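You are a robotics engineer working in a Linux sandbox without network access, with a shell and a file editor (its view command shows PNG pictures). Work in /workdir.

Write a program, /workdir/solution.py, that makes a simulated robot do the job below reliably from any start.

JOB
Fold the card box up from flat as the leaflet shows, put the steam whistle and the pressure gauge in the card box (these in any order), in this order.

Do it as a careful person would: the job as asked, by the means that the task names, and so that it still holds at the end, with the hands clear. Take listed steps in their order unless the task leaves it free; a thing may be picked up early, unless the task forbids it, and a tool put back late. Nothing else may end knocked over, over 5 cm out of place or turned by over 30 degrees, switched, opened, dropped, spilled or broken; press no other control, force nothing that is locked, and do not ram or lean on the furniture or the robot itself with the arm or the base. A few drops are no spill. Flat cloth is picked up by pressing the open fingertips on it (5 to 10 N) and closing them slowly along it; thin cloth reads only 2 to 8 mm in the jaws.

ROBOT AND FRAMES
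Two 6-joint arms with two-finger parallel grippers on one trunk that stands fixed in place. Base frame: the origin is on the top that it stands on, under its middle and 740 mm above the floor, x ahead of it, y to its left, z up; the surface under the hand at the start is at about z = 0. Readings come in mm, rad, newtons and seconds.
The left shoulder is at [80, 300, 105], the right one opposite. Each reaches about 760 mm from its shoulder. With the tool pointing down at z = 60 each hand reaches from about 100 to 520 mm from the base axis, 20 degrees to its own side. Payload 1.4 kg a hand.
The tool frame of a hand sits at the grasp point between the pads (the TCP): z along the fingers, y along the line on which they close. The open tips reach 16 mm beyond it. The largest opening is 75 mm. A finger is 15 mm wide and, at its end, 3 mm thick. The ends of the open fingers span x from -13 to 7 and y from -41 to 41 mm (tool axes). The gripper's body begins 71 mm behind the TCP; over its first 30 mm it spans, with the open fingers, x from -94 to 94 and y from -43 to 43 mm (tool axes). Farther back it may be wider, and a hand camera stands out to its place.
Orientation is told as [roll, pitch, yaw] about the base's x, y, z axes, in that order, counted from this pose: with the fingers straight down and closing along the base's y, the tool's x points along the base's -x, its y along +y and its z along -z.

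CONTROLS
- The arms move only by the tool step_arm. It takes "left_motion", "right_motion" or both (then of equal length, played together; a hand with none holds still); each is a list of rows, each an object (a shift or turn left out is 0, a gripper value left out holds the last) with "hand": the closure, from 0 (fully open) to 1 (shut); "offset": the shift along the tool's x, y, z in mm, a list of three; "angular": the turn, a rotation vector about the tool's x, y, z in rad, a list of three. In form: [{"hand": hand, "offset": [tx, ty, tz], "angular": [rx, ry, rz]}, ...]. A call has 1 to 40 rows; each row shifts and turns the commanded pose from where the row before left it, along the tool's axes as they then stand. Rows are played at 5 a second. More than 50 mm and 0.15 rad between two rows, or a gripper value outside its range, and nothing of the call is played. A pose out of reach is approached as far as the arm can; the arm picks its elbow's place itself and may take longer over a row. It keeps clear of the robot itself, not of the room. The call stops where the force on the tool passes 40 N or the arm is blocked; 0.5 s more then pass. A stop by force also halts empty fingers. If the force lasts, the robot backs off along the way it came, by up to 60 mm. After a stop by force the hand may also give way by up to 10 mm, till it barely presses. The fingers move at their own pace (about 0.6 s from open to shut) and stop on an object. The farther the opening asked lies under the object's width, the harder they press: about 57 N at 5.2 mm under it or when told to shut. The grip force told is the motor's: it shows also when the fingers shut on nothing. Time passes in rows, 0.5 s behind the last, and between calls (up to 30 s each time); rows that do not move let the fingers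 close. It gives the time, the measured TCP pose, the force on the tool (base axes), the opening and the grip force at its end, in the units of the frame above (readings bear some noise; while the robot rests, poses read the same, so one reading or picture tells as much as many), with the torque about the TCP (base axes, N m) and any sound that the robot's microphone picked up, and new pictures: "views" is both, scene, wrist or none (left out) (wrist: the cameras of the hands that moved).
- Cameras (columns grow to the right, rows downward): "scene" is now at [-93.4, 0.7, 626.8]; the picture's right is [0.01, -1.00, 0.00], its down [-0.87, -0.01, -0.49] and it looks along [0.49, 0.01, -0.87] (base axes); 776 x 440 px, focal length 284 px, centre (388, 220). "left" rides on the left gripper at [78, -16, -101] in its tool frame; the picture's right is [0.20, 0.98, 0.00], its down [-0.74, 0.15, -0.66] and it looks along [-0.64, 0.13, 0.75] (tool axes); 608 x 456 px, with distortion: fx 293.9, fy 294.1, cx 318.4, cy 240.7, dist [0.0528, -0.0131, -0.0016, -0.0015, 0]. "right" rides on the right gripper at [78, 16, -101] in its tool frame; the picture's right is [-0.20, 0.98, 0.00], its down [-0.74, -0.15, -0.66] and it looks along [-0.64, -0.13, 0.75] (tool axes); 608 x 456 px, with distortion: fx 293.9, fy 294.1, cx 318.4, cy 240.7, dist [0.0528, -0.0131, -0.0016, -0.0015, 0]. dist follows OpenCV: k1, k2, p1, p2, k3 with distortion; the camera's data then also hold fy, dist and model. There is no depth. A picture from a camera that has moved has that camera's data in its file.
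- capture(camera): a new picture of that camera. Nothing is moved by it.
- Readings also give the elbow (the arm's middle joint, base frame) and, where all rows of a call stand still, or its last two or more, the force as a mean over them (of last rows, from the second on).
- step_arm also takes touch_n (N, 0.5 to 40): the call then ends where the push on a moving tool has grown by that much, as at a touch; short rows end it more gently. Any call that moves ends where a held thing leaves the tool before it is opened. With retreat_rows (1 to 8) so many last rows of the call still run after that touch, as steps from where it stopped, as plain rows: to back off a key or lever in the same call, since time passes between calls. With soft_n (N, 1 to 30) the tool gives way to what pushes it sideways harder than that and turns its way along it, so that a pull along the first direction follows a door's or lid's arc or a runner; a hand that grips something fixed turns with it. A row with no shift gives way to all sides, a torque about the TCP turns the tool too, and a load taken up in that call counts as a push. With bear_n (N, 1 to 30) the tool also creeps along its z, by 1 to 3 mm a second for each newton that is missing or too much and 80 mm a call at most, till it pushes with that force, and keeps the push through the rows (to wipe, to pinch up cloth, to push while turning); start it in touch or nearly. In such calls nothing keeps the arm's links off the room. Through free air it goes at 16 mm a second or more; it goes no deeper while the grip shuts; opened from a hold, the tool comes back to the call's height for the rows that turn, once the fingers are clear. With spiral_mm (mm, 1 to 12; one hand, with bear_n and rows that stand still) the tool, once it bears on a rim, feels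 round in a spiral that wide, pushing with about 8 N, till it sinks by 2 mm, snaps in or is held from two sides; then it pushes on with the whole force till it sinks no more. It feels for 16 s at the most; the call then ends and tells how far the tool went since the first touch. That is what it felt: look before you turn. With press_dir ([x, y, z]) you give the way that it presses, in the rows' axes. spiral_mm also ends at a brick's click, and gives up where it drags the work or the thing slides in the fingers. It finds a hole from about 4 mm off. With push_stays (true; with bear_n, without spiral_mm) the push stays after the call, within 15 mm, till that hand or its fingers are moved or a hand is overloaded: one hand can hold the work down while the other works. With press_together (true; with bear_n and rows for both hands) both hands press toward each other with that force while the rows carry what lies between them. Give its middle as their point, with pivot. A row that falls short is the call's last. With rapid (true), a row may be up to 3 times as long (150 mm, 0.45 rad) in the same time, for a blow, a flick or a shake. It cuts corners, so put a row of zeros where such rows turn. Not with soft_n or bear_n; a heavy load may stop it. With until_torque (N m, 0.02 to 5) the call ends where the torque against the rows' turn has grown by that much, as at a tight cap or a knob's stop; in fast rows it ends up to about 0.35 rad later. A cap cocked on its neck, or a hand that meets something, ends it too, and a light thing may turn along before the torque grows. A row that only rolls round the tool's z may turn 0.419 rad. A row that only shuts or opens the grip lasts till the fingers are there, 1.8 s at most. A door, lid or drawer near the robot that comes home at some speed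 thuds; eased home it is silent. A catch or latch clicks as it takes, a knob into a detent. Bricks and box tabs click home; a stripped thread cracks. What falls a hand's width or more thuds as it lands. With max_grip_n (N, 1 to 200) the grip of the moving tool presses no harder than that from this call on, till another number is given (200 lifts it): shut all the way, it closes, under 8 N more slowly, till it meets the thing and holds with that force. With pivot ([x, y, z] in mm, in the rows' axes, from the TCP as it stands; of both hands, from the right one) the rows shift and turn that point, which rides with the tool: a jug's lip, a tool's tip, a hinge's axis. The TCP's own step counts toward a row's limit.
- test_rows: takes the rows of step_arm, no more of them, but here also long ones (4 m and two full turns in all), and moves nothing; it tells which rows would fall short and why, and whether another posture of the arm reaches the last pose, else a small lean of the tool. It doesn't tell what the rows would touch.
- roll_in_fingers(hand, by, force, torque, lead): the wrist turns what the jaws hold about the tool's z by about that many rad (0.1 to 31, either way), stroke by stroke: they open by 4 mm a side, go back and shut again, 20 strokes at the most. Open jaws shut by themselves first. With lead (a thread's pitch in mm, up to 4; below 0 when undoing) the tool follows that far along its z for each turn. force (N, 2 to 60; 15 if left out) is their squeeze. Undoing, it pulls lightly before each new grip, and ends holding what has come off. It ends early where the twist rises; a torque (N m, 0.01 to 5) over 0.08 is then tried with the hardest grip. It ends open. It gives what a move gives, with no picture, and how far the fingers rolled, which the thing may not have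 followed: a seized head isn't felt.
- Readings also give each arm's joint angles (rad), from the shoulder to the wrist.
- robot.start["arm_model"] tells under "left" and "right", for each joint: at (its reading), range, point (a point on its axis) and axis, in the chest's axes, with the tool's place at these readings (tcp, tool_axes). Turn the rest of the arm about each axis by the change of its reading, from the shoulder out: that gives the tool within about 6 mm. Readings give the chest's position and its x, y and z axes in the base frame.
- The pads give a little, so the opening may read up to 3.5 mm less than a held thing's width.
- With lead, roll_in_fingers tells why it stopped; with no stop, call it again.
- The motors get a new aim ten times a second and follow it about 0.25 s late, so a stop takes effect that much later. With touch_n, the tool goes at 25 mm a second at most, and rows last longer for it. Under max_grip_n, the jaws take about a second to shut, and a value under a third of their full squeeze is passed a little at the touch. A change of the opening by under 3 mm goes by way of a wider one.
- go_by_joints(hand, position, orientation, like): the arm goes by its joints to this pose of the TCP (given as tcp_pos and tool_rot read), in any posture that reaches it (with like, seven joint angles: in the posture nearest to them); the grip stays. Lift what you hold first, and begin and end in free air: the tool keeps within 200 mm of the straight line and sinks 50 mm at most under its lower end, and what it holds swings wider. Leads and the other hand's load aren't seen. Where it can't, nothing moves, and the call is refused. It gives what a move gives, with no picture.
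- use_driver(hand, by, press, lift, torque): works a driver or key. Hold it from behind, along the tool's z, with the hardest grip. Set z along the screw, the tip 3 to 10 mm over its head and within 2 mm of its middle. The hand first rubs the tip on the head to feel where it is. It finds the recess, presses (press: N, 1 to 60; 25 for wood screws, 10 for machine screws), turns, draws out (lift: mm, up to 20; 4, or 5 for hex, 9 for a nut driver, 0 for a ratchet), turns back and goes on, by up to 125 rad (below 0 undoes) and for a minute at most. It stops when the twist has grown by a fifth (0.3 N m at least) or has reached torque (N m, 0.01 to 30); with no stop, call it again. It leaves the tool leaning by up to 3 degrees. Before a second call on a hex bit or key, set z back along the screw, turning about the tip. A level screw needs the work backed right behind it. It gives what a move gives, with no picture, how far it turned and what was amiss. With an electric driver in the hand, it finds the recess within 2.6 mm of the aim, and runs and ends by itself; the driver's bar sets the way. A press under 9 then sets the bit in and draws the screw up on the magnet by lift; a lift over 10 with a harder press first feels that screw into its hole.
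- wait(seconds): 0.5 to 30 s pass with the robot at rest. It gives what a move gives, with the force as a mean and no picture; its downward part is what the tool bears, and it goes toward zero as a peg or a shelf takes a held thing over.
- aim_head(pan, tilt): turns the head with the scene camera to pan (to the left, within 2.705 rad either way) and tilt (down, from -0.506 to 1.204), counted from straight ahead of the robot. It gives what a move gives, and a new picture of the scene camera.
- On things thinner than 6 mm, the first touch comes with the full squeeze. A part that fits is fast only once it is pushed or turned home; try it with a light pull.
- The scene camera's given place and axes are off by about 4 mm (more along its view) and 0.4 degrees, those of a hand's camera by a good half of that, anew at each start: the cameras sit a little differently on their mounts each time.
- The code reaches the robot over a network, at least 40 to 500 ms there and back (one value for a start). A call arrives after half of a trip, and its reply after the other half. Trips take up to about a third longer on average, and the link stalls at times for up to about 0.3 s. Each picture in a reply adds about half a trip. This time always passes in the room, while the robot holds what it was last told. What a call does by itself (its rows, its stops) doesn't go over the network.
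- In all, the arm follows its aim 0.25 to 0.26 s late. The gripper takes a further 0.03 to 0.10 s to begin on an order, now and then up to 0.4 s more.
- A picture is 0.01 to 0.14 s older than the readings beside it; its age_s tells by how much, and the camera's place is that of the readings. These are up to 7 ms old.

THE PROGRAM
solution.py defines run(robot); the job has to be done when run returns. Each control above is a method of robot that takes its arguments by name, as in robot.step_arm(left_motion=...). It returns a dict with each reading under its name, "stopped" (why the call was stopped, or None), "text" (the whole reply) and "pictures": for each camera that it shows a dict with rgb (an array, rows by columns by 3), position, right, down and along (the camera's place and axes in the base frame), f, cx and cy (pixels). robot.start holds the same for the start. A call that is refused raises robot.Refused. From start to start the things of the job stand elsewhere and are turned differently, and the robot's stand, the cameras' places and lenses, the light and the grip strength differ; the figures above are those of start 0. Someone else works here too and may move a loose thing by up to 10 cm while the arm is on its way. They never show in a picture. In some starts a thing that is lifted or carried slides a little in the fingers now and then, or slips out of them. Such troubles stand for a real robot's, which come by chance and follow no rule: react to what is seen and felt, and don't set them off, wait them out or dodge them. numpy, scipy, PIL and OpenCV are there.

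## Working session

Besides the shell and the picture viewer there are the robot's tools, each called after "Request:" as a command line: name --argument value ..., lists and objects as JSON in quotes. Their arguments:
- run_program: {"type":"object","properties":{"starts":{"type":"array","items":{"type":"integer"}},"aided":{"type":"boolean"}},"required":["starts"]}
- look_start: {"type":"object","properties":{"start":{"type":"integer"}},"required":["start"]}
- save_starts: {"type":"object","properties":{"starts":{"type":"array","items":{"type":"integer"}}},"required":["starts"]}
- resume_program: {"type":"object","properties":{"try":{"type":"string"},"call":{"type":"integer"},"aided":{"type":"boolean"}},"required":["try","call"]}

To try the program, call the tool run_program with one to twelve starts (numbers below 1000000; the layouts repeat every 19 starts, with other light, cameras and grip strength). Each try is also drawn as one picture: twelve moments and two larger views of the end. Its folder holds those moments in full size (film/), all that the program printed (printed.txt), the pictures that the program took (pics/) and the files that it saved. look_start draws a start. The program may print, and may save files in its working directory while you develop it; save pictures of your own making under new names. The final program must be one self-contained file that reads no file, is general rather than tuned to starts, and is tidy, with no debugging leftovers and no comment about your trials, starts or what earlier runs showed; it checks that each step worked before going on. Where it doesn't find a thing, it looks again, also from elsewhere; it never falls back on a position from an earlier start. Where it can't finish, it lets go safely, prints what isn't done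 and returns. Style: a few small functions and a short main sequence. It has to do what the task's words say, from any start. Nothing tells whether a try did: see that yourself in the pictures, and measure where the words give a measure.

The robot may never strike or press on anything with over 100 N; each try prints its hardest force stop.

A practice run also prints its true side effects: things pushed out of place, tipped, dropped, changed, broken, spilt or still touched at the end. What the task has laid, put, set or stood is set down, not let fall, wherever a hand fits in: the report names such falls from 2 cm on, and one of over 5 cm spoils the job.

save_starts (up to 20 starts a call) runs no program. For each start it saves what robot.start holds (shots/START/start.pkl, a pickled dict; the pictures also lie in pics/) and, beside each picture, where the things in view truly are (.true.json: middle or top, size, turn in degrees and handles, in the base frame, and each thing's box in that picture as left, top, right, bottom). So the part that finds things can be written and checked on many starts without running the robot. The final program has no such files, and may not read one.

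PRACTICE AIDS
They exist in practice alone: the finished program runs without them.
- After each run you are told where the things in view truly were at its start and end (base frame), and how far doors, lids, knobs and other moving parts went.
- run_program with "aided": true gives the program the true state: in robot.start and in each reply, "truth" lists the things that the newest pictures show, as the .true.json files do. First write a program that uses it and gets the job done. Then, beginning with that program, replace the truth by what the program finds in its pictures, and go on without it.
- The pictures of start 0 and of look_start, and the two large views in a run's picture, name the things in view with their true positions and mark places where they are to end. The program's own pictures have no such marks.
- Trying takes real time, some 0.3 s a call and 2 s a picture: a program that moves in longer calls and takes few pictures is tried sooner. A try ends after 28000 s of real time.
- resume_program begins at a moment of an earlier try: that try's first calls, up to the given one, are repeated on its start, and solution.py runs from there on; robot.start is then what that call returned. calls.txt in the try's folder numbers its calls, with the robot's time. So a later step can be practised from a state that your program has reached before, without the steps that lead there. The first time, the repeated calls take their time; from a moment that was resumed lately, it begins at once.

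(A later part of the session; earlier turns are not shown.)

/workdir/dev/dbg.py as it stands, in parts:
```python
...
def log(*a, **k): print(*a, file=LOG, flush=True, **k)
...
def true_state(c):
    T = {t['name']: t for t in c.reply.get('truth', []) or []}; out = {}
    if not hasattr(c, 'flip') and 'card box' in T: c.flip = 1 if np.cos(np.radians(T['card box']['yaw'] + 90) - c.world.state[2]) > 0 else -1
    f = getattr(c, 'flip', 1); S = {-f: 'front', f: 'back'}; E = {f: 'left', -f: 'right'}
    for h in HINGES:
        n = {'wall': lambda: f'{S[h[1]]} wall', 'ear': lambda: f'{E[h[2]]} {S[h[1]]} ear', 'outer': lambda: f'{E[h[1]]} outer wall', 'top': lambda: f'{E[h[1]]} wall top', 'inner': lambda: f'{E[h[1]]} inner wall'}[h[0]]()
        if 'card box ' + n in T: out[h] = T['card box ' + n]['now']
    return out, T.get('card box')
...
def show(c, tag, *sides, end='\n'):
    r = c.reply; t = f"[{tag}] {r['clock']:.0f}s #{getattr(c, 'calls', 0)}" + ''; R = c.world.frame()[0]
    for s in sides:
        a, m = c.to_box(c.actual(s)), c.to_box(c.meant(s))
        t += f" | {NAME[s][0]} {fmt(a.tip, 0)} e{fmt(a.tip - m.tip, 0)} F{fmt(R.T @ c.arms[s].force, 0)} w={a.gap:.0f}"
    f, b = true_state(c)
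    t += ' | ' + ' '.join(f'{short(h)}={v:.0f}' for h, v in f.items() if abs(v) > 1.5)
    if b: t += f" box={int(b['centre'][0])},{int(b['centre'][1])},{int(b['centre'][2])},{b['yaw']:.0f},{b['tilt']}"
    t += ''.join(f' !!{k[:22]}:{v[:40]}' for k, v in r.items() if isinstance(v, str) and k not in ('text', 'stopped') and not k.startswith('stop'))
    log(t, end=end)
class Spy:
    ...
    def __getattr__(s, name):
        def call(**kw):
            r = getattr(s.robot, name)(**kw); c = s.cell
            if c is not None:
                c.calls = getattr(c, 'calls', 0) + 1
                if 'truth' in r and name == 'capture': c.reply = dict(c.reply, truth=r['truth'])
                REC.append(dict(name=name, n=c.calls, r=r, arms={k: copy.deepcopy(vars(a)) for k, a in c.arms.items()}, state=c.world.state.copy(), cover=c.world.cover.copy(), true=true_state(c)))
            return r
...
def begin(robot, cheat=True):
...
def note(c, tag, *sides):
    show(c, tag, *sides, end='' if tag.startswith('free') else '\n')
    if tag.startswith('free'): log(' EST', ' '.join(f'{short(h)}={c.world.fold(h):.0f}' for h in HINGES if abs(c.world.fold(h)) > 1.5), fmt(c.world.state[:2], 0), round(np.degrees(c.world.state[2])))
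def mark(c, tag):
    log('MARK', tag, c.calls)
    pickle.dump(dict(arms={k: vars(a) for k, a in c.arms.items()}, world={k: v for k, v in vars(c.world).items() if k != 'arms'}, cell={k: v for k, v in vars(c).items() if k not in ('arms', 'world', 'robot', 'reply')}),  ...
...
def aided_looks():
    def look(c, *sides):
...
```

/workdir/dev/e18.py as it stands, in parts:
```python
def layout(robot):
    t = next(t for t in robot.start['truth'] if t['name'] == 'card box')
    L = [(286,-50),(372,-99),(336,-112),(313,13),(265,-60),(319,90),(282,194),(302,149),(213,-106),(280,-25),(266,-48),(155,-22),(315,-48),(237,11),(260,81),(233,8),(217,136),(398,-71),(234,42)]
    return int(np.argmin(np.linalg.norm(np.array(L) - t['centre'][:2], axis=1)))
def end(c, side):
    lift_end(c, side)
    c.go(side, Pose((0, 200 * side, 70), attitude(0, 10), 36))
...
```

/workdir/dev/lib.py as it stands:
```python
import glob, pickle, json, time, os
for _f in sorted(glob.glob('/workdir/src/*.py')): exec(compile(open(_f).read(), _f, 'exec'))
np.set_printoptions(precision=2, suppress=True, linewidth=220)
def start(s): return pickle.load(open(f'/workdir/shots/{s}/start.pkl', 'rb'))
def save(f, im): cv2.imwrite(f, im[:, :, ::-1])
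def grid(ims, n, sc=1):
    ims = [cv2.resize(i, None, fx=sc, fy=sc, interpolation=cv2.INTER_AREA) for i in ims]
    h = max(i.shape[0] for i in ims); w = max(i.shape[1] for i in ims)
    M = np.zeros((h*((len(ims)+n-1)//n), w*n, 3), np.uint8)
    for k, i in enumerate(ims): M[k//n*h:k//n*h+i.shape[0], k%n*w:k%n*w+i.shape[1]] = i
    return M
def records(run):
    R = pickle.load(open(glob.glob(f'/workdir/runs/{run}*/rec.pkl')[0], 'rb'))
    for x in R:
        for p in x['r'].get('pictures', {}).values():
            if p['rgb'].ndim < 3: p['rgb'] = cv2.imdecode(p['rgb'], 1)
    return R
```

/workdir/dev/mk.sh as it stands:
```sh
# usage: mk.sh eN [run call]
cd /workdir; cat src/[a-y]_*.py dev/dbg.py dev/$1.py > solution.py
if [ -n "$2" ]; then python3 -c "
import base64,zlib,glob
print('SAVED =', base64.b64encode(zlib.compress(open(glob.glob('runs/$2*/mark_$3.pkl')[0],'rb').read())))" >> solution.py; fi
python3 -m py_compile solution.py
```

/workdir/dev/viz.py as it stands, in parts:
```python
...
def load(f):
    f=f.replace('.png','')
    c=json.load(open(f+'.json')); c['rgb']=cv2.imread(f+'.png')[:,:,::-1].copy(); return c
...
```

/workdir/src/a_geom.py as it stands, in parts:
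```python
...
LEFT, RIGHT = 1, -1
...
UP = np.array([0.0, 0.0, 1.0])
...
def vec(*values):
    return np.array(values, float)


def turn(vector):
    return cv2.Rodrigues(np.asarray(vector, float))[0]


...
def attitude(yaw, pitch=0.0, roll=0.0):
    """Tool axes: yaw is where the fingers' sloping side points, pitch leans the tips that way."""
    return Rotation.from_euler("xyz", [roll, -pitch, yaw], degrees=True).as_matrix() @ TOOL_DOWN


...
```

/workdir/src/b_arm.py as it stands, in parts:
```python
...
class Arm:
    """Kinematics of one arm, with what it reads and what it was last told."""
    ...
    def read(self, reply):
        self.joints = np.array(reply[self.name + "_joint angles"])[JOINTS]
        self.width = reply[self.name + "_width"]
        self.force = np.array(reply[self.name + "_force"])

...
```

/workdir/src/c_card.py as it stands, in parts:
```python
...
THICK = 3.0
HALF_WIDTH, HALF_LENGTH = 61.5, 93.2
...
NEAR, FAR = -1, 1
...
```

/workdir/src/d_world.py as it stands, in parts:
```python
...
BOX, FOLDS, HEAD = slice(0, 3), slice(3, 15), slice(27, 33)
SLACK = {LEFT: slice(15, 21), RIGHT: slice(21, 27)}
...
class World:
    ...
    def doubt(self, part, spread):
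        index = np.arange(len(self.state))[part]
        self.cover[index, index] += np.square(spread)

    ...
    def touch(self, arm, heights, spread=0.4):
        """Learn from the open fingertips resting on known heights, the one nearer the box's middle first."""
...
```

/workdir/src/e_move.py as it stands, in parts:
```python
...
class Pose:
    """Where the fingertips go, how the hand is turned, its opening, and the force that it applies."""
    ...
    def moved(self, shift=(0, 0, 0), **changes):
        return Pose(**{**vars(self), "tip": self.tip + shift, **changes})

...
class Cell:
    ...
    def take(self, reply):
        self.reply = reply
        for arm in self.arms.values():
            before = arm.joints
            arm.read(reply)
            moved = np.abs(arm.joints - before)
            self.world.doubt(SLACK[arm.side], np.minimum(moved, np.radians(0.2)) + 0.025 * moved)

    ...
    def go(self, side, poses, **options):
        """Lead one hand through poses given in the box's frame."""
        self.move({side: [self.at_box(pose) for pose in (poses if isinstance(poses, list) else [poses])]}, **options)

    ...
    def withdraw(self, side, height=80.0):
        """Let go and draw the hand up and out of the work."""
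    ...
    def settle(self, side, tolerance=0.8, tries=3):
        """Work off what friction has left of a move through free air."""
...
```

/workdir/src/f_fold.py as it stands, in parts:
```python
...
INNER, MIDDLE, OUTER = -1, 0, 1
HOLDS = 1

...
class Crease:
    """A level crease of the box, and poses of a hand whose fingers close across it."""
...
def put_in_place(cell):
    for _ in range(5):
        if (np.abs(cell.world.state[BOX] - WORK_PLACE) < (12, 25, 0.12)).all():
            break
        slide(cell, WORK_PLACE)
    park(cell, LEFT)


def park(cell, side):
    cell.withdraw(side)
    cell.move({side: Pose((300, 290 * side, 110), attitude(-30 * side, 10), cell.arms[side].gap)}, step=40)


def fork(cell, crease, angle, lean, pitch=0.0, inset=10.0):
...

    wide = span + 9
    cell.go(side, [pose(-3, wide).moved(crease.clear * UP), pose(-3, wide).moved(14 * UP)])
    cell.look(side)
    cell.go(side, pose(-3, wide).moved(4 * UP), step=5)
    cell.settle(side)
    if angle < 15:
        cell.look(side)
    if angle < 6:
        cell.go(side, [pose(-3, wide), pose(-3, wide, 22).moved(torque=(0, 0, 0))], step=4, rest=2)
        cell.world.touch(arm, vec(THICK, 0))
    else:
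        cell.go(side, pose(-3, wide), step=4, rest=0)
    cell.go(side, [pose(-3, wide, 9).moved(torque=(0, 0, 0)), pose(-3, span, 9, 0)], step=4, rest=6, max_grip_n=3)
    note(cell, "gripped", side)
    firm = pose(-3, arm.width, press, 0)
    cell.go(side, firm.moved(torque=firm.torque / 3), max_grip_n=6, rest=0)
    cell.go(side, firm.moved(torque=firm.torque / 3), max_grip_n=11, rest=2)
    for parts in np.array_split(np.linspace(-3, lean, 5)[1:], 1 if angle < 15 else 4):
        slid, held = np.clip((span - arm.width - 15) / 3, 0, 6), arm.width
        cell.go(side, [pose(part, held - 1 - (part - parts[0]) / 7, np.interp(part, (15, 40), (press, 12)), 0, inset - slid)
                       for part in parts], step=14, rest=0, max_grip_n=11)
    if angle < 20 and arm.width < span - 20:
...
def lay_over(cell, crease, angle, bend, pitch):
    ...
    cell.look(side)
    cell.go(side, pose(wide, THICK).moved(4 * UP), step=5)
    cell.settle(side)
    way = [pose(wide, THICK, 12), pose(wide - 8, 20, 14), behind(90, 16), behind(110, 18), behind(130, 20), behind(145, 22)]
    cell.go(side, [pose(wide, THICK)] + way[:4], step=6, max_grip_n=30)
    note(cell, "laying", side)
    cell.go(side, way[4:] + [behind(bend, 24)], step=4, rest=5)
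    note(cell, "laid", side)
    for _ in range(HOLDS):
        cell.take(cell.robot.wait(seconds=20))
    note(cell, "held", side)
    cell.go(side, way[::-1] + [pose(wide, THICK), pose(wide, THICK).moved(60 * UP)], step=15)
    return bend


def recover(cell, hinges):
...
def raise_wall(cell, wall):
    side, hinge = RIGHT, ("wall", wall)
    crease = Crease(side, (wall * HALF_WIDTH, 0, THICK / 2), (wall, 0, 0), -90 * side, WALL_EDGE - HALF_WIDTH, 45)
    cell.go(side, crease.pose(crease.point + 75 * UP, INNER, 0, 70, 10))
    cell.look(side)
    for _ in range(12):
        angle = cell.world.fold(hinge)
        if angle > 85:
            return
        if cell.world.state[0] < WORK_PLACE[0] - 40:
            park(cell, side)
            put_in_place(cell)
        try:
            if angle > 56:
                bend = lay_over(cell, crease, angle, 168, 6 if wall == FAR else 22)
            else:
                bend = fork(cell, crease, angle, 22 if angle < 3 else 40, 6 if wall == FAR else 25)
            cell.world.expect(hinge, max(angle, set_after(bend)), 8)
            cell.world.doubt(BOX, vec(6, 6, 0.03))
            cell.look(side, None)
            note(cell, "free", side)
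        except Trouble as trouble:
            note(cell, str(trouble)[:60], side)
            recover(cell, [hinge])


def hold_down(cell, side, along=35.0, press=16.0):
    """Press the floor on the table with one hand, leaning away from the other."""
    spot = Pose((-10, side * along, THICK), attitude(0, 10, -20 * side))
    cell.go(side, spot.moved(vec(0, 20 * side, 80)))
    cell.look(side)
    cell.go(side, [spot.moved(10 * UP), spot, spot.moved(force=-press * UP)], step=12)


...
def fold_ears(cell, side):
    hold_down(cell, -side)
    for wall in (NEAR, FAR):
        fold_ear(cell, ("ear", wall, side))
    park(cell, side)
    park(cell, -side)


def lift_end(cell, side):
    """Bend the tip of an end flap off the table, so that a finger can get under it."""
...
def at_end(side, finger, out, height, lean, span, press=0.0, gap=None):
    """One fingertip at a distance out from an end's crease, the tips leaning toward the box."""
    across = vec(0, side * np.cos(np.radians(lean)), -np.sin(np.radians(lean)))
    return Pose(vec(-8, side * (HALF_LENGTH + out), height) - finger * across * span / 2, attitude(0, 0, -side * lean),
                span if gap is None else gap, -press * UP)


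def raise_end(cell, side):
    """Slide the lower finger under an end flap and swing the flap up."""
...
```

```bash
cd /workdir; grep -h gripped runs/033_start10/log.txt runs/033_start9/log.txt | cut -c1-110 | head -12; cat > /tmp/a.py <<'E'
exec(open('/workdir/dev/lib.py').read())
R=pickle.load(open('/workdir/runs/033_start10/rec.pkl','rb'))
S=start(10)
for x in R:
    if not (24<=x['n']<=60) or x['name']=='capture': continue
    a=Arm.__new__(Arm); vars(a).update(x['arms'][-1]); a.read(x['r']); sl=x['state'][SLACK[-1]]
    Rb=turn(UP*x['state'][2]); o=vec(*x['state'][:2],0)
    def f(q,w):
        tip,tool=a.tip(q+sl); p=[(tip+tool@vec(0,k*w/2,0)-o)@Rb for k in (1,-1)]; p.sort(key=lambda p:p[0]); return np.r_[p[0][[0,2]],p[1][[0,2]]].round(1)
    print(x['n'],f"{x['r']['clock']:.1f}",'in/out',f(a.joints,a.width),'w',round(a.width,1),'gap',round(a.gap),'gf',x['r']['right_grasp_force'],'F',(a.force@Rb).round(0),'wall',x['true'][0].get(('wall',1)),x['true'][1]['centre'][0] if x['true'][1] else None)
E
python3 /tmp/a.py
```

```text
[gripped] 34s #28 | r (83,3,4) e(2,3,2) F(1,2,9) w=56 |  box=265,-13,2,83,0
[gripped] 52s #41 | r (81,1,5) e(1,1,3) F(2,2,11) w=55 |  box=267,-13,2,83,0
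[gripped] 72s #56 | r (83,2,4) e(3,2,3) F(1,0,9) w=61 |  box=269,-14,2,83,0
[gripped] 88s #68 | r (81,1,5) e(1,1,3) F(1,2,11) w=56 | F=4 box=276,-15,2,84,0
[gripped] 107s #82 | r (81,1,1) e(2,1,-0) F(1,1,9) w=50 | F=18 box=278,-15,2,84,0
[gripped] 127s #98 | r (79,2,2) e(1,2,-0) F(2,1,9) w=45 | F=30 box=275,-16,2,83,0
[gripped] 32s #27 | r (83,3,4) e(3,3,3) F(2,2,11) w=56 |  box=263,-2,2,-90,0
[gripped] 50s #39 | r (83,1,4) e(3,1,3) F(1,1,11) w=56 | F=3 box=267,-1,2,-90,0
[gripped] 70s #54 | r (85,1,4) e(5,1,3) F(1,-0,10) w=45 | F=6 box=267,-1,2,-90,0
[gripped] 88s #68 | r (80,-1,1) e(1,-1,-0) F(1,1,9) w=52 | F=20 box=265,-1,2,-90,0
[gripped] 110s #85 | r (79,1,2) e(2,1,1) F(0,1,8) w=46 | F=30 box=262,-1,2,-90,0
[gripped] 548s #221 | r (-83,0,4) e(-3,0,2) F(-2,0,11) w=52 | F=84 box=259,1,2,-91,0
24 27.9 in/out [ 51.7   4.8 118.4   1.6] w 66.8 gap 67 gf 0.1 F [ 1. -0.  2.] wall 0.1 263.0
25 28.9 in/out [ 51.2   6.6 117.9   2.9] w 66.8 gap 67 gf 0.1 F [0. 1. 0.] wall 0.1 263.0
27 31.4 in/out [ 49.2  -0.8 116.   -4.3] w 66.9 gap 67 gf 0.2 F [-1.  2. 19.] wall 0.1 263.0
28 34.4 in/out [ 54.7   4.9 110.7   2.8] w 56.1 gap 0 gf 4.7 F [1. 2. 9.] wall 0.1 263.0
29 35.8 in/out [ 52.5   1.6 108.5  -0.8] w 56.1 gap 0 gf 4.8 F [ 3.  2. 22.] wall 0.0 265.0
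30 37.0 in/out [ 52.5   1.  108.6  -1.5] w 56.1 gap 0 gf 9.4 F [ 2.  3. 22.] wall 0.1 265.0
31 39.2 in/out [51.4  6.6 78.2 16.6] w 28.6 gap 0 gf 0.1 F [-2.  3. 20.] wall 0.1 265.0
32 42.2 in/out [41.  53.7 89.4 53.4] w 48.5 gap 49 gf 0.1 F [-1. -0. -0.] wall 0.1 266.0
35 44.1 in/out [ 51.   17.8 117.3  14.1] w 66.4 gap 67 gf 0.0 F [ 1. -0.  0.] wall 0.1 266.0
37 45.7 in/out [ 50.3   6.2 116.5   2.2] w 66.4 gap 67 gf 0.0 F [-1. -1.  0.] wall 0.1 266.0
38 46.6 in/out [ 51.5   6.7 117.8   3.5] w 66.4 gap 67 gf 0.0 F [-0. -1.  0.] wall 0.1 266.0
40 49.4 in/out [ 51.2  -0.4 117.4  -3.4] w 66.3 gap 67 gf 0.1 F [ 0.  1. 22.] wall 0.1 266.0
41 52.4 in/out [ 53.6   5.8 108.8   3.7] w 55.2 gap 0 gf 4.6 F [ 2.  2. 11.] wall 0.1 266.0
42 53.8 in/out [ 51.3   1.8 106.4  -0.6] w 55.2 gap 0 gf 5.1 F [ 1.  3. 23.] wall 0.1 267.0
43 55.0 in/out [ 52.3   2.2 107.5  -0.1] w 55.2 gap 0 gf 10.0 F [ 1.  2. 23.] wall 0.2 267.0
44 57.0 in/out [51.5  7.2 81.3 18.4] w 31.8 gap 0 gf 0.0 F [-2.  2. 21.] wall 0.2 267.0
45 60.0 in/out [41.1 53.1 92.5 52.9] w 51.5 gap 52 gf 0.1 F [ 0. -1. -2.] wall 0.9 268.0
48 61.7 in/out [ 50.5  16.5 116.9  12.8] w 66.5 gap 67 gf 0.1 F [-1. -2.  0.] wall 0.9 268.0
50 63.2 in/out [ 50.3   7.3 116.7   3.5] w 66.5 gap 67 gf 0.1 F [-0. -0. -0.] wall 0.9 268.0
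51 64.2 in/out [ 52.4   5.6 118.8   2.3] w 66.5 gap 67 gf 0.1 F [0. 0. 0.] wall 0.9 268.0
52 65.2 in/out [ 51.8   4.9 118.2   1.4] w 66.5 gap 67 gf 0.1 F [1. 1. 0.] wall 0.9 268.0
53 66.1 in/out [ 52.2   6.7 118.6   3.2] w 66.5 gap 67 gf 0.1 F [ 0. -1. -1.] wall 0.9 268.0
55 68.6 in/out [ 49.9  -1.  116.2  -4.2] w 66.4 gap 67 gf 0.1 F [-1.  2. 20.] wall 0.9 268.0
56 71.6 in/out [ 53.    5.3 113.9   3. ] w 60.9 gap 0 gf 1.8 F [1. 0. 9.] wall 0.9 268.0
57 73.0 in/out [ 54.8   2.2 109.8  -0.4] w 55.1 gap 0 gf 4.2 F [-0.  1. 22.] wall 0.9 269.0
58 74.2 in/out [ 54.9   2.2 109.7  -0.4] w 54.9 gap 0 gf 9.0 F [-0. -0. 22.] wall 0.9 270.0
59 76.6 in/out [52.   5.8 79.9 16.4] w 29.9 gap 0 gf 0.1 F [-0.  2. 20.] wall 0.9 270.0
60 79.6 in/out [41.3 51.8 91.3 51.5] w 50.1 gap 50 gf 0.2 F [ 0.  0. -0.] wall 3.6 271.0
```

```bash
cd /workdir; python3 - <<'E'
s=open('/workdir/src/f_fold.py').read()
s=s.replace('''    for _ in range(HOLDS):
        cell.take(cell.robot.wait(seconds=20))
    note(cell, "held", side)
''','')
s=s.replace('HOLDS = 1','ENOUGH = 77').replace('if angle > 85:','if angle > ENOUGH:')
s=s.replace('''    if angle < 6:
        cell.go(side, [pose(-3, wide), pose(-3, wide, 22).moved(torque=(0, 0, 0))], step=4, rest=2)
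        cell.world.touch(arm, vec(THICK, 0))
    else:
        cell.go(side, pose(-3, wide), step=4, rest=0)
    cell.go(side, [pose(-3, wide, 9).moved(torque=(0, 0, 0)), pose(-3, span, 9, 0)], step=4, rest=6, max_grip_n=3)
''','''    cell.go(side, [pose(-3, wide), pose(-3, wide, 12).moved(torque=(0, 0, 0)), pose(-3, span, 12, 0)], step=4, rest=6, max_grip_n=3)
''')
open('/workdir/src/f_fold.py','w').write(s)
s=open('/workdir/dev/dbg.py').read()
s=s.replace("    log(t, end=end)","    if 'click' in r.get('text', ''): t += ' CLICK'\n    log(t, end=end)")
s=s.replace("                if 'truth' in r and name","                if 'click' in r.get('text', '') and name != 'capture': log('  SOUND', [(k, v) for k, v in r.items() if k != 'text' and 'click' in str(k) + (v if isinstance(v, (str)) else str(v) if isinstance(v, list) else '')])\n                if 'truth' in r and name")
s+='''
def layout(robot):
    t = next(t for t in robot.start['truth'] if t['name'] == 'card box')
    L = [(286,-50),(372,-99),(336,-112),(313,13),(265,-60),(319,90),(282,194),(302,149),(213,-106),(280,-25),(266,-48),(155,-22),(315,-48),(237,11),(260,81),(233,8),(217,136),(398,-71),(234,42)]
    return int(np.argmin(np.linalg.norm(np.array(L) - t['centre'][:2], axis=1)))
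'''
open('/workdir/dev/dbg.py','w').write(s)
E
cat > dev/e19.py <<'E'
def stroke(cell, wall, grip, press, pitch, inset, share, lean0=-3):
    side = RIGHT; arm = cell.arms[side]
    crease = Crease(side, (wall * HALF_WIDTH, 0, THICK / 2), (wall, 0, 0), 90, 48, 45); span = inset + 48
    def pose(lean, span, press=0.0, gap=None):
        return crease.pose(crease.point - inset * crease.out + UP * THICK / 2, INNER, lean, span, pitch, -press * UP, gap)
    wide = min(span + 9, 75)
    cell.go(side, pose(lean0, wide).moved(16 * UP)); cell.look(side)
    cell.go(side, pose(lean0, wide).moved(4 * UP), step=5); cell.settle(side)
    cell.go(side, [pose(lean0, wide), pose(lean0, wide, 12).moved(torque=(0, 0, 0)), pose(lean0, span, 12, 0)], step=4, rest=6, max_grip_n=3)
    w0 = arm.width; firm = pose(lean0, arm.width, press, 0)
    cell.go(side, firm.moved(torque=firm.torque * share), max_grip_n=6, rest=0)
    cell.go(side, firm.moved(torque=firm.torque * share), max_grip_n=grip, rest=2)
    w1 = arm.width; g = cell.reply['right_grasp_force']
    cell.go(side, [pose(p, w1 - 1, press, 0) for p in (2, 7, 11)], step=14, rest=1, max_grip_n=grip)
    f, b = true_state(cell)
    log(f'STROKE wall {wall} grip {grip} press {press} pitch {pitch} inset {inset} share {share} lean0 {lean0}: w {w0:.0f} {w1:.0f} {arm.width:.0f} gf {g} -> {f.get(("wall", wall))} x {b and b["centre"][0]}')
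    cell.go(side, [pose(0, arm.width + 6, 5), pose(0, 70).moved(20 * UP)], step=10)
    flat = Pose((wall * 98, 0, 3), attitude(90, 6))
    cell.go(side, [flat.moved(20 * UP, gap=20), flat.moved(force=-10 * UP, gap=20), flat.moved(20 * UP, gap=20)], step=10)
    cell.world.doubt(BOX, vec(5, 5, .02))
def strokes(c):
    for wall in (FAR, NEAR):
        for args in [(11, 24, 6, 10, .33), (11, 24, 0, 10, .33), (17, 30, 0, 14, .33), (17, 30, 6, 14, .33), (24, 31, 0, 16, .33), (17, 30, 0, 14, 1), (7, 20, 0, 10, .33),
                     (17, 30, 0, 14, .33, -6), (11, 24, -4, 10, .33), (11, 24, 0, 10, .33, -6), (14, 30, 2, 14, 0)]:
            try: stroke(c, wall, *args)
            except Trouble as t: log('STROKE', args, str(t)[:70]); recover(c, [])
        c.withdraw(RIGHT); put_in_place(c)
def roll(cell, side, variant):
    steps = [(-14, 80, 54, 56), (-38, 62, 42, 54, 1), (-40, 43, 25, 46, 4), (-36, 30, 10, 39, 5), (-27, 26, 3, 29, 3)]
    cell.go(side, [at_end(side, INNER, *step) for step in ((105, 52, 52, 40), (66, 56, 52, 40), (24, 82, 54, 48))], step=15, max_grip_n=200)
    cell.go(side, [at_end(side, INNER, *step) for step in steps], step=8)
    note(cell, f'V{variant}', side)
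    P = lambda *a: at_end(side, INNER, *a)
    if variant in (1, 2, 3):
        grip, press, lean = {1: (8, 22, 0), 2: (14, 32, 0), 3: (8, 22, -9)}[variant]
        cell.go(side, [P(-17, 26, 0, 19), P(-9, 26, lean, 11, 0, 0)], step=8, rest=5, max_grip_n=grip); note(cell, 'shut', side)
        cell.go(side, P(-9, 15, lean, 11, press, 0), step=4, rest=2, max_grip_n=grip); note(cell, 'down', side)
        cell.go(side, P(-9, 3, lean, 11, press, 0), step=4, rest=2, max_grip_n=grip); note(cell, 'down', side)
    if variant == 4:
        for z, p, f in ((26, 0, 0), (24, 4, 5), (14, 10, 8), (4, 12, 8)):
            cell.go(side, P(-8, z, 0, 13).moved(force=(0, side * f, -p)), step=5, rest=2); note(cell, 'down', side)
    if variant == 5:
        cell.go(side, [P(-17, 14, 0, 19).moved((16, 0, 0)), P(-9, 10, 3, 12).moved((16, 0, 0))], step=8, rest=2); note(cell, 'shut', side)
        top = Pose((-32, side * 88, 54), attitude(0, 0, side * 58))
        cell.go(-side, [top.moved((0, -side * 90, 25)), top.moved((0, -side * 20, 16)), top.moved((0, 0, 8))], step=15); note(cell, 'over', -side)
        for p in (6, 14, 24):
            cell.go(-side, top.moved(force=-p * UP), step=4, rest=2); note(cell, 'top', -side)
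        cell.go(-side, [top.moved((0, 0, 10)), top.moved((0, -side * 90, 25))], step=15)
    cell.go(side, P(-16, 14, 0, 26), rest=3, max_grip_n=200)
    cell.go(side, P(-16, 75, 0, 26), step=15)
    cell.go(side, at_end(side, INNER, 105, 85, 40, 40))
    note(cell, "free", side)
    if variant == 5: hold_down(cell, -side)
    return true_state(cell)[0].get(('outer', side), 0) > 80
def end(c, side, order):
    lift_end(c, side)
    c.go(side, Pose((0, 200 * side, 70), attitude(0, 10), 36))
    hold_down(c, -side); raise_end(c, side)
    for v in order:
        try:
            if roll(c, side, v): break
        except Trouble as t:
            note(c, str(t)[:60], side); recover(c, []); park(c, side); hold_down(c, -side)
    park(c, side); park(c, -side); c.look(None); note(c, 'free done')
def main(robot):
    global ENOUGH
    c = begin(robot); aided_looks(); L = layout(robot)
    put_in_place(c)
    if L in (9, 10): return strokes(c)
    ENOUGH = 64 if L == 0 else 76
    raise_wall(c, FAR); raise_wall(c, NEAR); park(c, RIGHT); put_in_place(c); park(c, RIGHT); mark(c, 'walls')
    fold_ears(c, RIGHT); fold_ears(c, LEFT); c.look(None); mark(c, 'ears')
    end(c, RIGHT, (1, 2, 3, 4, 5)); end(c, LEFT, (5, 4, 3, 2, 1))
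E
sh dev/mk.sh e19; for s in 0 9; do python3 dev/dry.py $s; done
```

```text
155 lines; 401 calls

[free done] 401s #401 |  EST N=55 F=55 enl=86 efl=86 enr=86 efr=86 ol=35 tl=4 il=10 or=35 tr=4 ir=10 (257,0) 0
23 lines; 187 calls

STROKE wall -1 grip 14 press 30 pitch 2 inset 14 share 0 lean0 -3: w 70 68 67 gf 0.1 -> None x None
```

Request:
run_program --starts '[0,15,9,10]' --aided true

```text
start 0: the program ran to its end; ended at 325 s after 211 calls; force stops 2, the hardest at 43 N; side effects: kit box right roll is still touched; kit box right inner is still touched; picture: runs/034_start0/film.png
truly, at the start (base frame, mm): card box middle [286.0, -50.0, 2.0], turned -73.0 degrees; steam whistle middle [429.0, 269.0, 14.0], turned 179.0 degrees; card box inside top [290.0, -49.0, 3.0], turned -73.0 degrees; pressure gauge middle [302.0, -314.0, 12.0], turned -52.0 degrees; card box right inner wall middle [335.0, -214.0, 2.0], turned to 0.0 degrees (shut 90.0, open 0.0); card box right wall top middle [327.0, -189.0, 2.0], turned to 0.0 degrees (shut 90.0, open 0.0); card box right outer wall middle [319.0, -162.0, 2.0], turned to 0.0 degrees (shut 90.0, open 0.0); card box right back ear middle [400.0, -138.0, 2.0], turned to 0.0 degrees (shut 90.0, open 0.0); card box right front ear middle [238.0, -186.0, 2.0], turned to 0.0 degrees (shut 90.0, open 0.0); card box left back ear middle [333.0, 86.0, 2.0], turned to 0.0 degrees (shut 90.0, open 0.0); card box left inner wall middle [237.0, 115.0, 2.0], turned to 0.0 degrees (shut 90.0, open 0.0); card box left wall top middle [244.0, 89.0, 2.0], turned to 0.0 degrees (shut 90.0, open 0.0); card box back wall middle [368.0, -25.0, 2.0], turned to 0.0 degrees (shut 90.0, open 0.0); card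 box left outer wall middle [252.0, 63.0, 2.0], turned to 0.0 degrees (shut 90.0, open 0.0); card box front wall middle [204.0, -74.0, 2.0], turned to 0.0 degrees (shut 90.0, open 0.0); box leaflet middle [605.0, 37.0, 133.0], turned -88.0 degrees
truly, at the end (base frame, mm): card box middle [272.0, 13.0, 2.0], turned -88.0 degrees; steam whistle middle [429.0, 269.0, 14.0], turned 179.0 degrees; card box inside top [276.0, 13.0, 3.0], turned -88.0 degrees; pressure gauge middle [302.0, -314.0, 12.0], turned -52.0 degrees; card box right wall top middle [276.0, -68.0, 51.0], turned to 25.5 degrees (shut 90.0, open 0.0); card box right inner wall middle [275.0, -43.0, 54.0], turned to 51.1 degrees (shut 90.0, open 0.0); card box left front ear middle [221.0, 105.0, 33.0], turned to 80.9 degrees (shut 90.0, open 0.0); card box right outer wall middle [276.0, -76.0, 25.0], turned to 102.2 degrees (shut 90.0, open 0.0); card box right front ear middle [224.0, -63.0, 31.0], turned to 127.0 degrees (shut 90.0, open 0.0); card box front wall middle [201.0, 10.0, 23.0], turned to 64.9 degrees (shut 90.0, open 0.0); card box right back ear middle [328.0, -59.0, 31.0], turned to 127.4 degrees (shut 90.0, open 0.0); card box left outer wall middle [267.0, 130.0, 2.0], turned to 0.2 degrees (shut 90.0, open 0.0); card box left back ear middle [316.0, 108.0, 34.0], turned to 81.3 degrees (shut 90.0, open 0.0); card box left wall top middle [266.0, 157.0, 2.0], turned to 0.0 degrees (shut 90.0, open 0.0); card box back wall middle [344.0, 15.0, 23.0], turned to 64.1 degrees (shut 90.0, open 0.0); card box left inner wall middle [265.0, 184.0, 2.0], turned to -0.0 degrees (shut 90.0, open 0.0)
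truly, parts that move: card box right inner wall turns from 90 (shut) to 0 (open) degrees: 0 at the start, 0 to 56.8 on the way, 51.1 at the end; card box right wall top turns from 90 (shut) to 0 (open) degrees: 0 at the start, 0 to 25.7 on the way, 25.5 at the end; card box right outer wall turns from 90 (shut) to 0 (open) degrees: 0 at the start, -0.1 to 103.7 on the way, 102.2 at the end; card box right back ear turns from 90 (shut) to 0 (open) degrees: 0 at the start, -1.5 to 152.9 on the way, 127.4 at the end; card box right front ear turns from 90 (shut) to 0 (open) degrees: 0 at the start, -0.3 to 154.7 on the way, 127 at the end; card box left back ear turns from 90 (shut) to 0 (open) degrees: 0 at the start, -1.5 to 155 on the way, 81.3 at the end; card box left inner wall turns from 90 (shut) to 0 (open) degrees: 0 at the start, 0 to 0 on the way, -0 at the end; card box left wall top turns from 90 (shut) to 0 (open) degrees: 0 at the start, 0 to 0.2 on the way, 0 at the end

start 15: the program ran to its end; ended at 442 s after 274 calls; force stops 1, the hardest at 41 N; side effects: kit box left side is still touched; kit box left inner is still touched; picture: runs/034_start15/film.png
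truly, at the start (base frame, mm): card box middle [233.0, 8.0, 2.0], turned 107.0 degrees; steam whistle middle [365.0, 311.0, 14.0], turned -45.0 degrees; card box inside top [229.0, 7.0, 3.0], turned 107.0 degrees; pressure gauge middle [310.0, -278.0, 12.0], turned -6.0 degrees; card box left inner wall middle [283.0, -156.0, 2.0], turned to 0.0 degrees (shut 90.0, open 0.0); box leaflet middle [488.0, -70.0, 133.0], turned -92.0 degrees; card box left wall top middle [275.0, -130.0, 2.0], turned to 0.0 degrees (shut 90.0, open 0.0); card box left front ear middle [347.0, -79.0, 2.0], turned to 0.0 degrees (shut 90.0, open 0.0); card box left outer wall middle [267.0, -104.0, 2.0], turned to 0.0 degrees (shut 90.0, open 0.0); card box right front ear middle [280.0, 145.0, 2.0], turned to 0.0 degrees (shut 90.0, open 0.0); card box left back ear middle [186.0, -128.0, 2.0], turned to 0.0 degrees (shut 90.0, open 0.0); card box right inner wall middle [183.0, 173.0, 2.0], turned to 0.0 degrees (shut 90.0, open 0.0); card box right wall top middle [191.0, 147.0, 2.0], turned to 0.0 degrees (shut 90.0, open 0.0); card box right outer wall middle [199.0, 121.0, 2.0], turned to 0.0 degrees (shut 90.0, open 0.0); card box front wall middle [315.0, 33.0, 2.0], turned to 0.0 degrees (shut 90.0, open 0.0); card box back wall middle [151.0, -17.0, 2.0], turned to 0.0 degrees (shut 90.0, open 0.0)
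truly, at the end (base frame, mm): card box middle [262.0, 7.0, 2.0], turned 89.0 degrees; steam whistle middle [365.0, 311.0, 14.0], turned -45.0 degrees; card box inside top [258.0, 7.0, 3.0], turned 89.0 degrees; pressure gauge middle [311.0, -269.0, 12.0], turned -7.0 degrees; card box left wall top middle [261.0, -86.0, 53.0], turned to 15.9 degrees (shut 90.0, open 0.0); card box left inner wall middle [261.0, -64.0, 46.0], turned to 100.5 degrees (shut 90.0, open 0.0); card box left outer wall middle [261.0, -87.0, 26.0], turned to 89.1 degrees (shut 90.0, open 0.0); card box left back ear middle [218.0, -83.0, 31.0], turned to 89.3 degrees (shut 90.0, open 0.0); card box right back ear middle [221.0, 99.0, 31.0], turned to 86.2 degrees (shut 90.0, open 0.0); card box left front ear middle [302.0, -84.0, 30.0], turned to 89.3 degrees (shut 90.0, open 0.0); card box back wall middle [193.0, 8.0, 25.0], turned to 72.8 degrees (shut 90.0, open 0.0); card box right front ear middle [304.0, 99.0, 30.0], turned to 82.8 degrees (shut 90.0, open 0.0); card box right outer wall middle [264.0, 124.0, 2.0], turned to 0.1 degrees (shut 90.0, open 0.0); card box front wall middle [329.0, 6.0, 25.0], turned to 76.1 degrees (shut 90.0, open 0.0); card box right wall top middle [264.0, 152.0, 2.0], turned to 0.1 degrees (shut 90.0, open 0.0); card box right inner wall middle [264.0, 178.0, 2.0], turned to -0.0 degrees (shut 90.0, open 0.0)
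truly, parts that move: card box left inner wall turns from 90 (shut) to 0 (open) degrees: 0 at the start, 0 to 100.5 on the way, 100.5 at the end; card box left wall top turns from 90 (shut) to 0 (open) degrees: 0 at the start, -0.1 to 20.3 on the way, 15.9 at the end; card box left front ear turns from 90 (shut) to 0 (open) degrees: 0 at the start, -13.7 to 151.6 on the way, 89.3 at the end; card box left outer wall turns from 90 (shut) to 0 (open) degrees: 0 at the start, -0.2 to 91.7 on the way, 89.1 at the end; card box right front ear turns from 90 (shut) to 0 (open) degrees: 0 at the start, -13.7 to 156.9 on the way, 82.8 at the end; card box left back ear turns from 90 (shut) to 0 (open) degrees: 0 at the start, -10.5 to 145.3 on the way, 89.3 at the end; card box right inner wall turns from 90 (shut) to 0 (open) degrees: 0 at the start, 0 to 0 on the way, -0 at the end; card box right wall top turns from 90 (shut) to 0 (open) degrees: 0 at the start, 0 to 0.2 on the way, 0.1 at the end

start 9: the program ran to its end; ended at 436 s after 282 calls; force stops 1, the hardest at 40 N; side effects: none; picture: runs/034_start9/film.png
truly, at the start (base frame, mm): card box middle [280.0, -25.0, 2.0], turned -89.0 degrees; steam whistle middle [399.0, 304.0, 14.0], turned 128.0 degrees; card box inside top [284.0, -25.0, 3.0], turned -89.0 degrees; pressure gauge middle [306.0, -299.0, 12.0], turned 131.0 degrees; card box right inner wall middle [284.0, -196.0, 2.0], turned to 0.0 degrees (shut 90.0, open 0.0); card box right back ear middle [367.0, -140.0, 2.0], turned to 0.0 degrees (shut 90.0, open 0.0); card box right wall top middle [283.0, -170.0, 2.0], turned to 0.0 degrees (shut 90.0, open 0.0); card box right outer wall middle [283.0, -142.0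, 2.0], turned to 0.0 degrees (shut 90.0, open 0.0); card box left inner wall middle [276.0, 147.0, 2.0], turned to 0.0 degrees (shut 90.0, open 0.0); card box left back ear middle [362.0, 94.0, 2.0], turned to 0.0 degrees (shut 90.0, open 0.0); card box left wall top middle [277.0, 120.0, 2.0], turned to 0.0 degrees (shut 90.0, open 0.0); box leaflet middle [498.0, -62.0, 133.0], turned -90.0 degrees; card box left outer wall middle [277.0, 93.0, 2.0], turned to 0.0 degrees (shut 90.0, open 0.0); card box right front ear middle [198.0, -143.0, 2.0], turned to 0.0 degrees (shut 90.0, open 0.0); card box back wall middle [366.0, -23.0, 2.0], turned to -0.0 degrees (shut 90.0, open 0.0); card box left front ear middle [193.0, 90.0, 2.0], turned to 0.0 degrees (shut 90.0, open 0.0)
truly, at the end (base frame, mm): card box middle [257.0, 2.0, 2.0], turned -84.0 degrees; steam whistle middle [399.0, 304.0, 14.0], turned 128.0 degrees; card box inside top [261.0, 2.0, 3.0], turned -84.0 degrees; pressure gauge middle [306.0, -299.0, 12.0], turned 131.0 degrees; card box front wall middle [172.0, -8.0, 4.0], turned to 5.6 degrees (shut 90.0, open 0.0); card box right front ear middle [186.0, -124.0, 4.0], turned to 0.5 degrees (shut 90.0, open 0.0); card box left front ear middle [160.0, 108.0, 4.0], turned to 0.3 degrees (shut 90.0, open 0.0); card box right outer wall middle [270.0, -115.0, 2.0], turned to 0.6 degrees (shut 90.0, open 0.0); card box left inner wall middle [237.0, 172.0, 2.0], turned to -0.0 degrees (shut 90.0, open 0.0); card box left outer wall middle [244.0, 118.0, 2.0], turned to 0.6 degrees (shut 90.0, open 0.0); card box right wall top middle [273.0, -142.0, 2.0], turned to 0.0 degrees (shut 90.0, open 0.0); card box left wall top middle [240.0, 145.0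, 2.0], turned to -0.0 degrees (shut 90.0, open 0.0); card box back wall middle [342.0, 11.0, 5.0], turned to 7.3 degrees (shut 90.0, open 0.0); card box left back ear middle [327.0, 127.0, 4.0], turned to 0.0 degrees (shut 90.0, open 0.0); card box right inner wall middle [276.0, -169.0, 2.0], turned to 0.0 degrees (shut 90.0, open 0.0); card box right back ear middle [354.0, -105.0, 4.0], turned to 0.1 degrees (shut 90.0, open 0.0)
truly, parts that move: card box right inner wall turns from 90 (shut) to 0 (open) degrees: 0 at the start, 0 to 0.1 on the way, 0 at the end; card box right back ear turns from 90 (shut) to 0 (open) degrees: 0 at the start, 0 to 0.2 on the way, 0.1 at the end; card box right wall top turns from 90 (shut) to 0 (open) degrees: 0 at the start, 0 to 0.1 on the way, 0 at the end; card box right outer wall turns from 90 (shut) to 0 (open) degrees: 0 at the start, 0 to 1.1 on the way, 0.6 at the end; card box left inner wall turns from 90 (shut) to 0 (open) degrees: 0 at the start, 0 to 0 on the way, -0 at the end; card box left back ear turns from 90 (shut) to 0 (open) degrees: 0 at the start, 0 to 0.2 on the way, 0 at the end; card box left wall top turns from 90 (shut) to 0 (open) degrees: 0 at the start, 0 to 0.1 on the way, -0 at the end; card box left outer wall turns from 90 (shut) to 0 (open) degrees: 0 at the start, 0 to 1.1 on the way, 0.6 at the end

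start 10: the program ran to its end; ended at 445 s after 296 calls; force stops 0; side effects: none; picture: runs/034_start10/film.png
truly, at the start (base frame, mm): card box middle [266.0, -48.0, 2.0], turned 77.0 degrees; steam whistle middle [401.0, 269.0, 14.0], turned 136.0 degrees; card box inside top [262.0, -47.0, 3.0], turned 77.0 degrees; pressure gauge middle [406.0, -393.0, 12.0], turned 114.0 degrees; card box left front ear middle [322.0, -181.0, 2.0], turned to 0.0 degrees (shut 90.0, open 0.0); card box left inner wall middle [227.0, -216.0, 2.0], turned to 0.0 degrees (shut 90.0, open 0.0); card box right inner wall middle [305.0, 119.0, 2.0], turned to 0.0 degrees (shut 90.0, open 0.0); card box left wall top middle [234.0, -189.0, 2.0], turned to 0.0 degrees (shut 90.0, open 0.0); card box left outer wall middle [240.0, -163.0, 2.0], turned to 0.0 degrees (shut 90.0, open 0.0); card box right wall top middle [299.0, 93.0, 2.0], turned to 0.0 degrees (shut 90.0, open 0.0); card box front wall middle [350.0, -68.0, 2.0], turned to 0.0 degrees (shut 90.0, open 0.0); card box right front ear middle [375.0, 47.0, 2.0], turned to 0.0 degrees (shut 90.0, open 0.0); card box right outer wall middle [293.0, 66.0, 2.0], turned to 0.0 degrees (shut 90.0, open 0.0); card box right back ear middle [210.0, 84.0, 2.0], turned to 0.0 degrees (shut 90.0, open 0.0); card box left back ear middle [158.0, -143.0, 2.0], turned to 0.0 degrees (shut 90.0, open 0.0); box leaflet middle [588.0, 1.0, 133.0], turned -91.0 degrees
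truly, at the end (base frame, mm): card box middle [237.0, -8.0, 2.0], turned 87.0 degrees; steam whistle middle [401.0, 269.0, 14.0], turned 136.0 degrees; card box inside top [233.0, -8.0, 3.0], turned 87.0 degrees; card box back wall middle [152.0, -4.0, 4.0], turned to 6.1 degrees (shut 90.0, open 0.0); card box left back ear middle [148.0, -121.0, 4.0], turned to 0.4 degrees (shut 90.0, open 0.0); card box right back ear middle [159.0, 113.0, 4.0], turned to 0.2 degrees (shut 90.0, open 0.0); card box left outer wall middle [232.0, -126.0, 2.0], turned to 0.6 degrees (shut 90.0, open 0.0); card box right outer wall middle [243.0, 109.0, 2.0], turned to 0.5 degrees (shut 90.0, open 0.0); card box right inner wall middle [246.0, 163.0, 2.0], turned to 0.0 degrees (shut 90.0, open 0.0); card box left wall top middle [230.0, -153.0, 2.0], turned to 0.1 degrees (shut 90.0, open 0.0); card box right wall top middle [245.0, 136.0, 2.0], turned to 0.2 degrees (shut 90.0, open 0.0); card box front wall middle [323.0, -12.0, 4.0], turned to 6.0 degrees (shut 90.0, open 0.0); card box left inner wall middle [229.0, -180.0, 2.0], turned to 0.0 degrees (shut 90.0, open 0.0); card box right front ear middle [327.0, 104.0, 4.0], turned to 0.2 degrees (shut 90.0, open 0.0); card box left front ear middle [316.0, -129.0, 4.0], turned to 0.2 degrees (shut 90.0, open 0.0); brass bonnet middle [205.0, 655.0, 39.0], turned 90.0 degrees
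truly, parts that move: card box left front ear turns from 90 (shut) to 0 (open) degrees: 0 at the start, 0 to 0.4 on the way, 0.2 at the end; card box left inner wall turns from 90 (shut) to 0 (open) degrees: 0 at the start, 0 to 0.1 on the way, 0 at the end; card box right inner wall turns from 90 (shut) to 0 (open) degrees: 0 at the start, 0 to 0.1 on the way, 0 at the end; card box left wall top turns from 90 (shut) to 0 (open) degrees: 0 at the start, 0 to 0.2 on the way, 0.1 at the end; card box left outer wall turns from 90 (shut) to 0 (open) degrees: 0 at the start, 0 to 1.1 on the way, 0.6 at the end; card box right wall top turns from 90 (shut) to 0 (open) degrees: 0 at the start, 0 to 0.2 on the way, 0.2 at the end; card box front wall turns from 90 (shut) to 0 (open) degrees: 0 at the start, 0 to 22.6 on the way, 6 at the end; card box right front ear turns from 90 (shut) to 0 (open) degrees: 0 at the start, 0 to 0.3 on the way, 0.2 at the end
```

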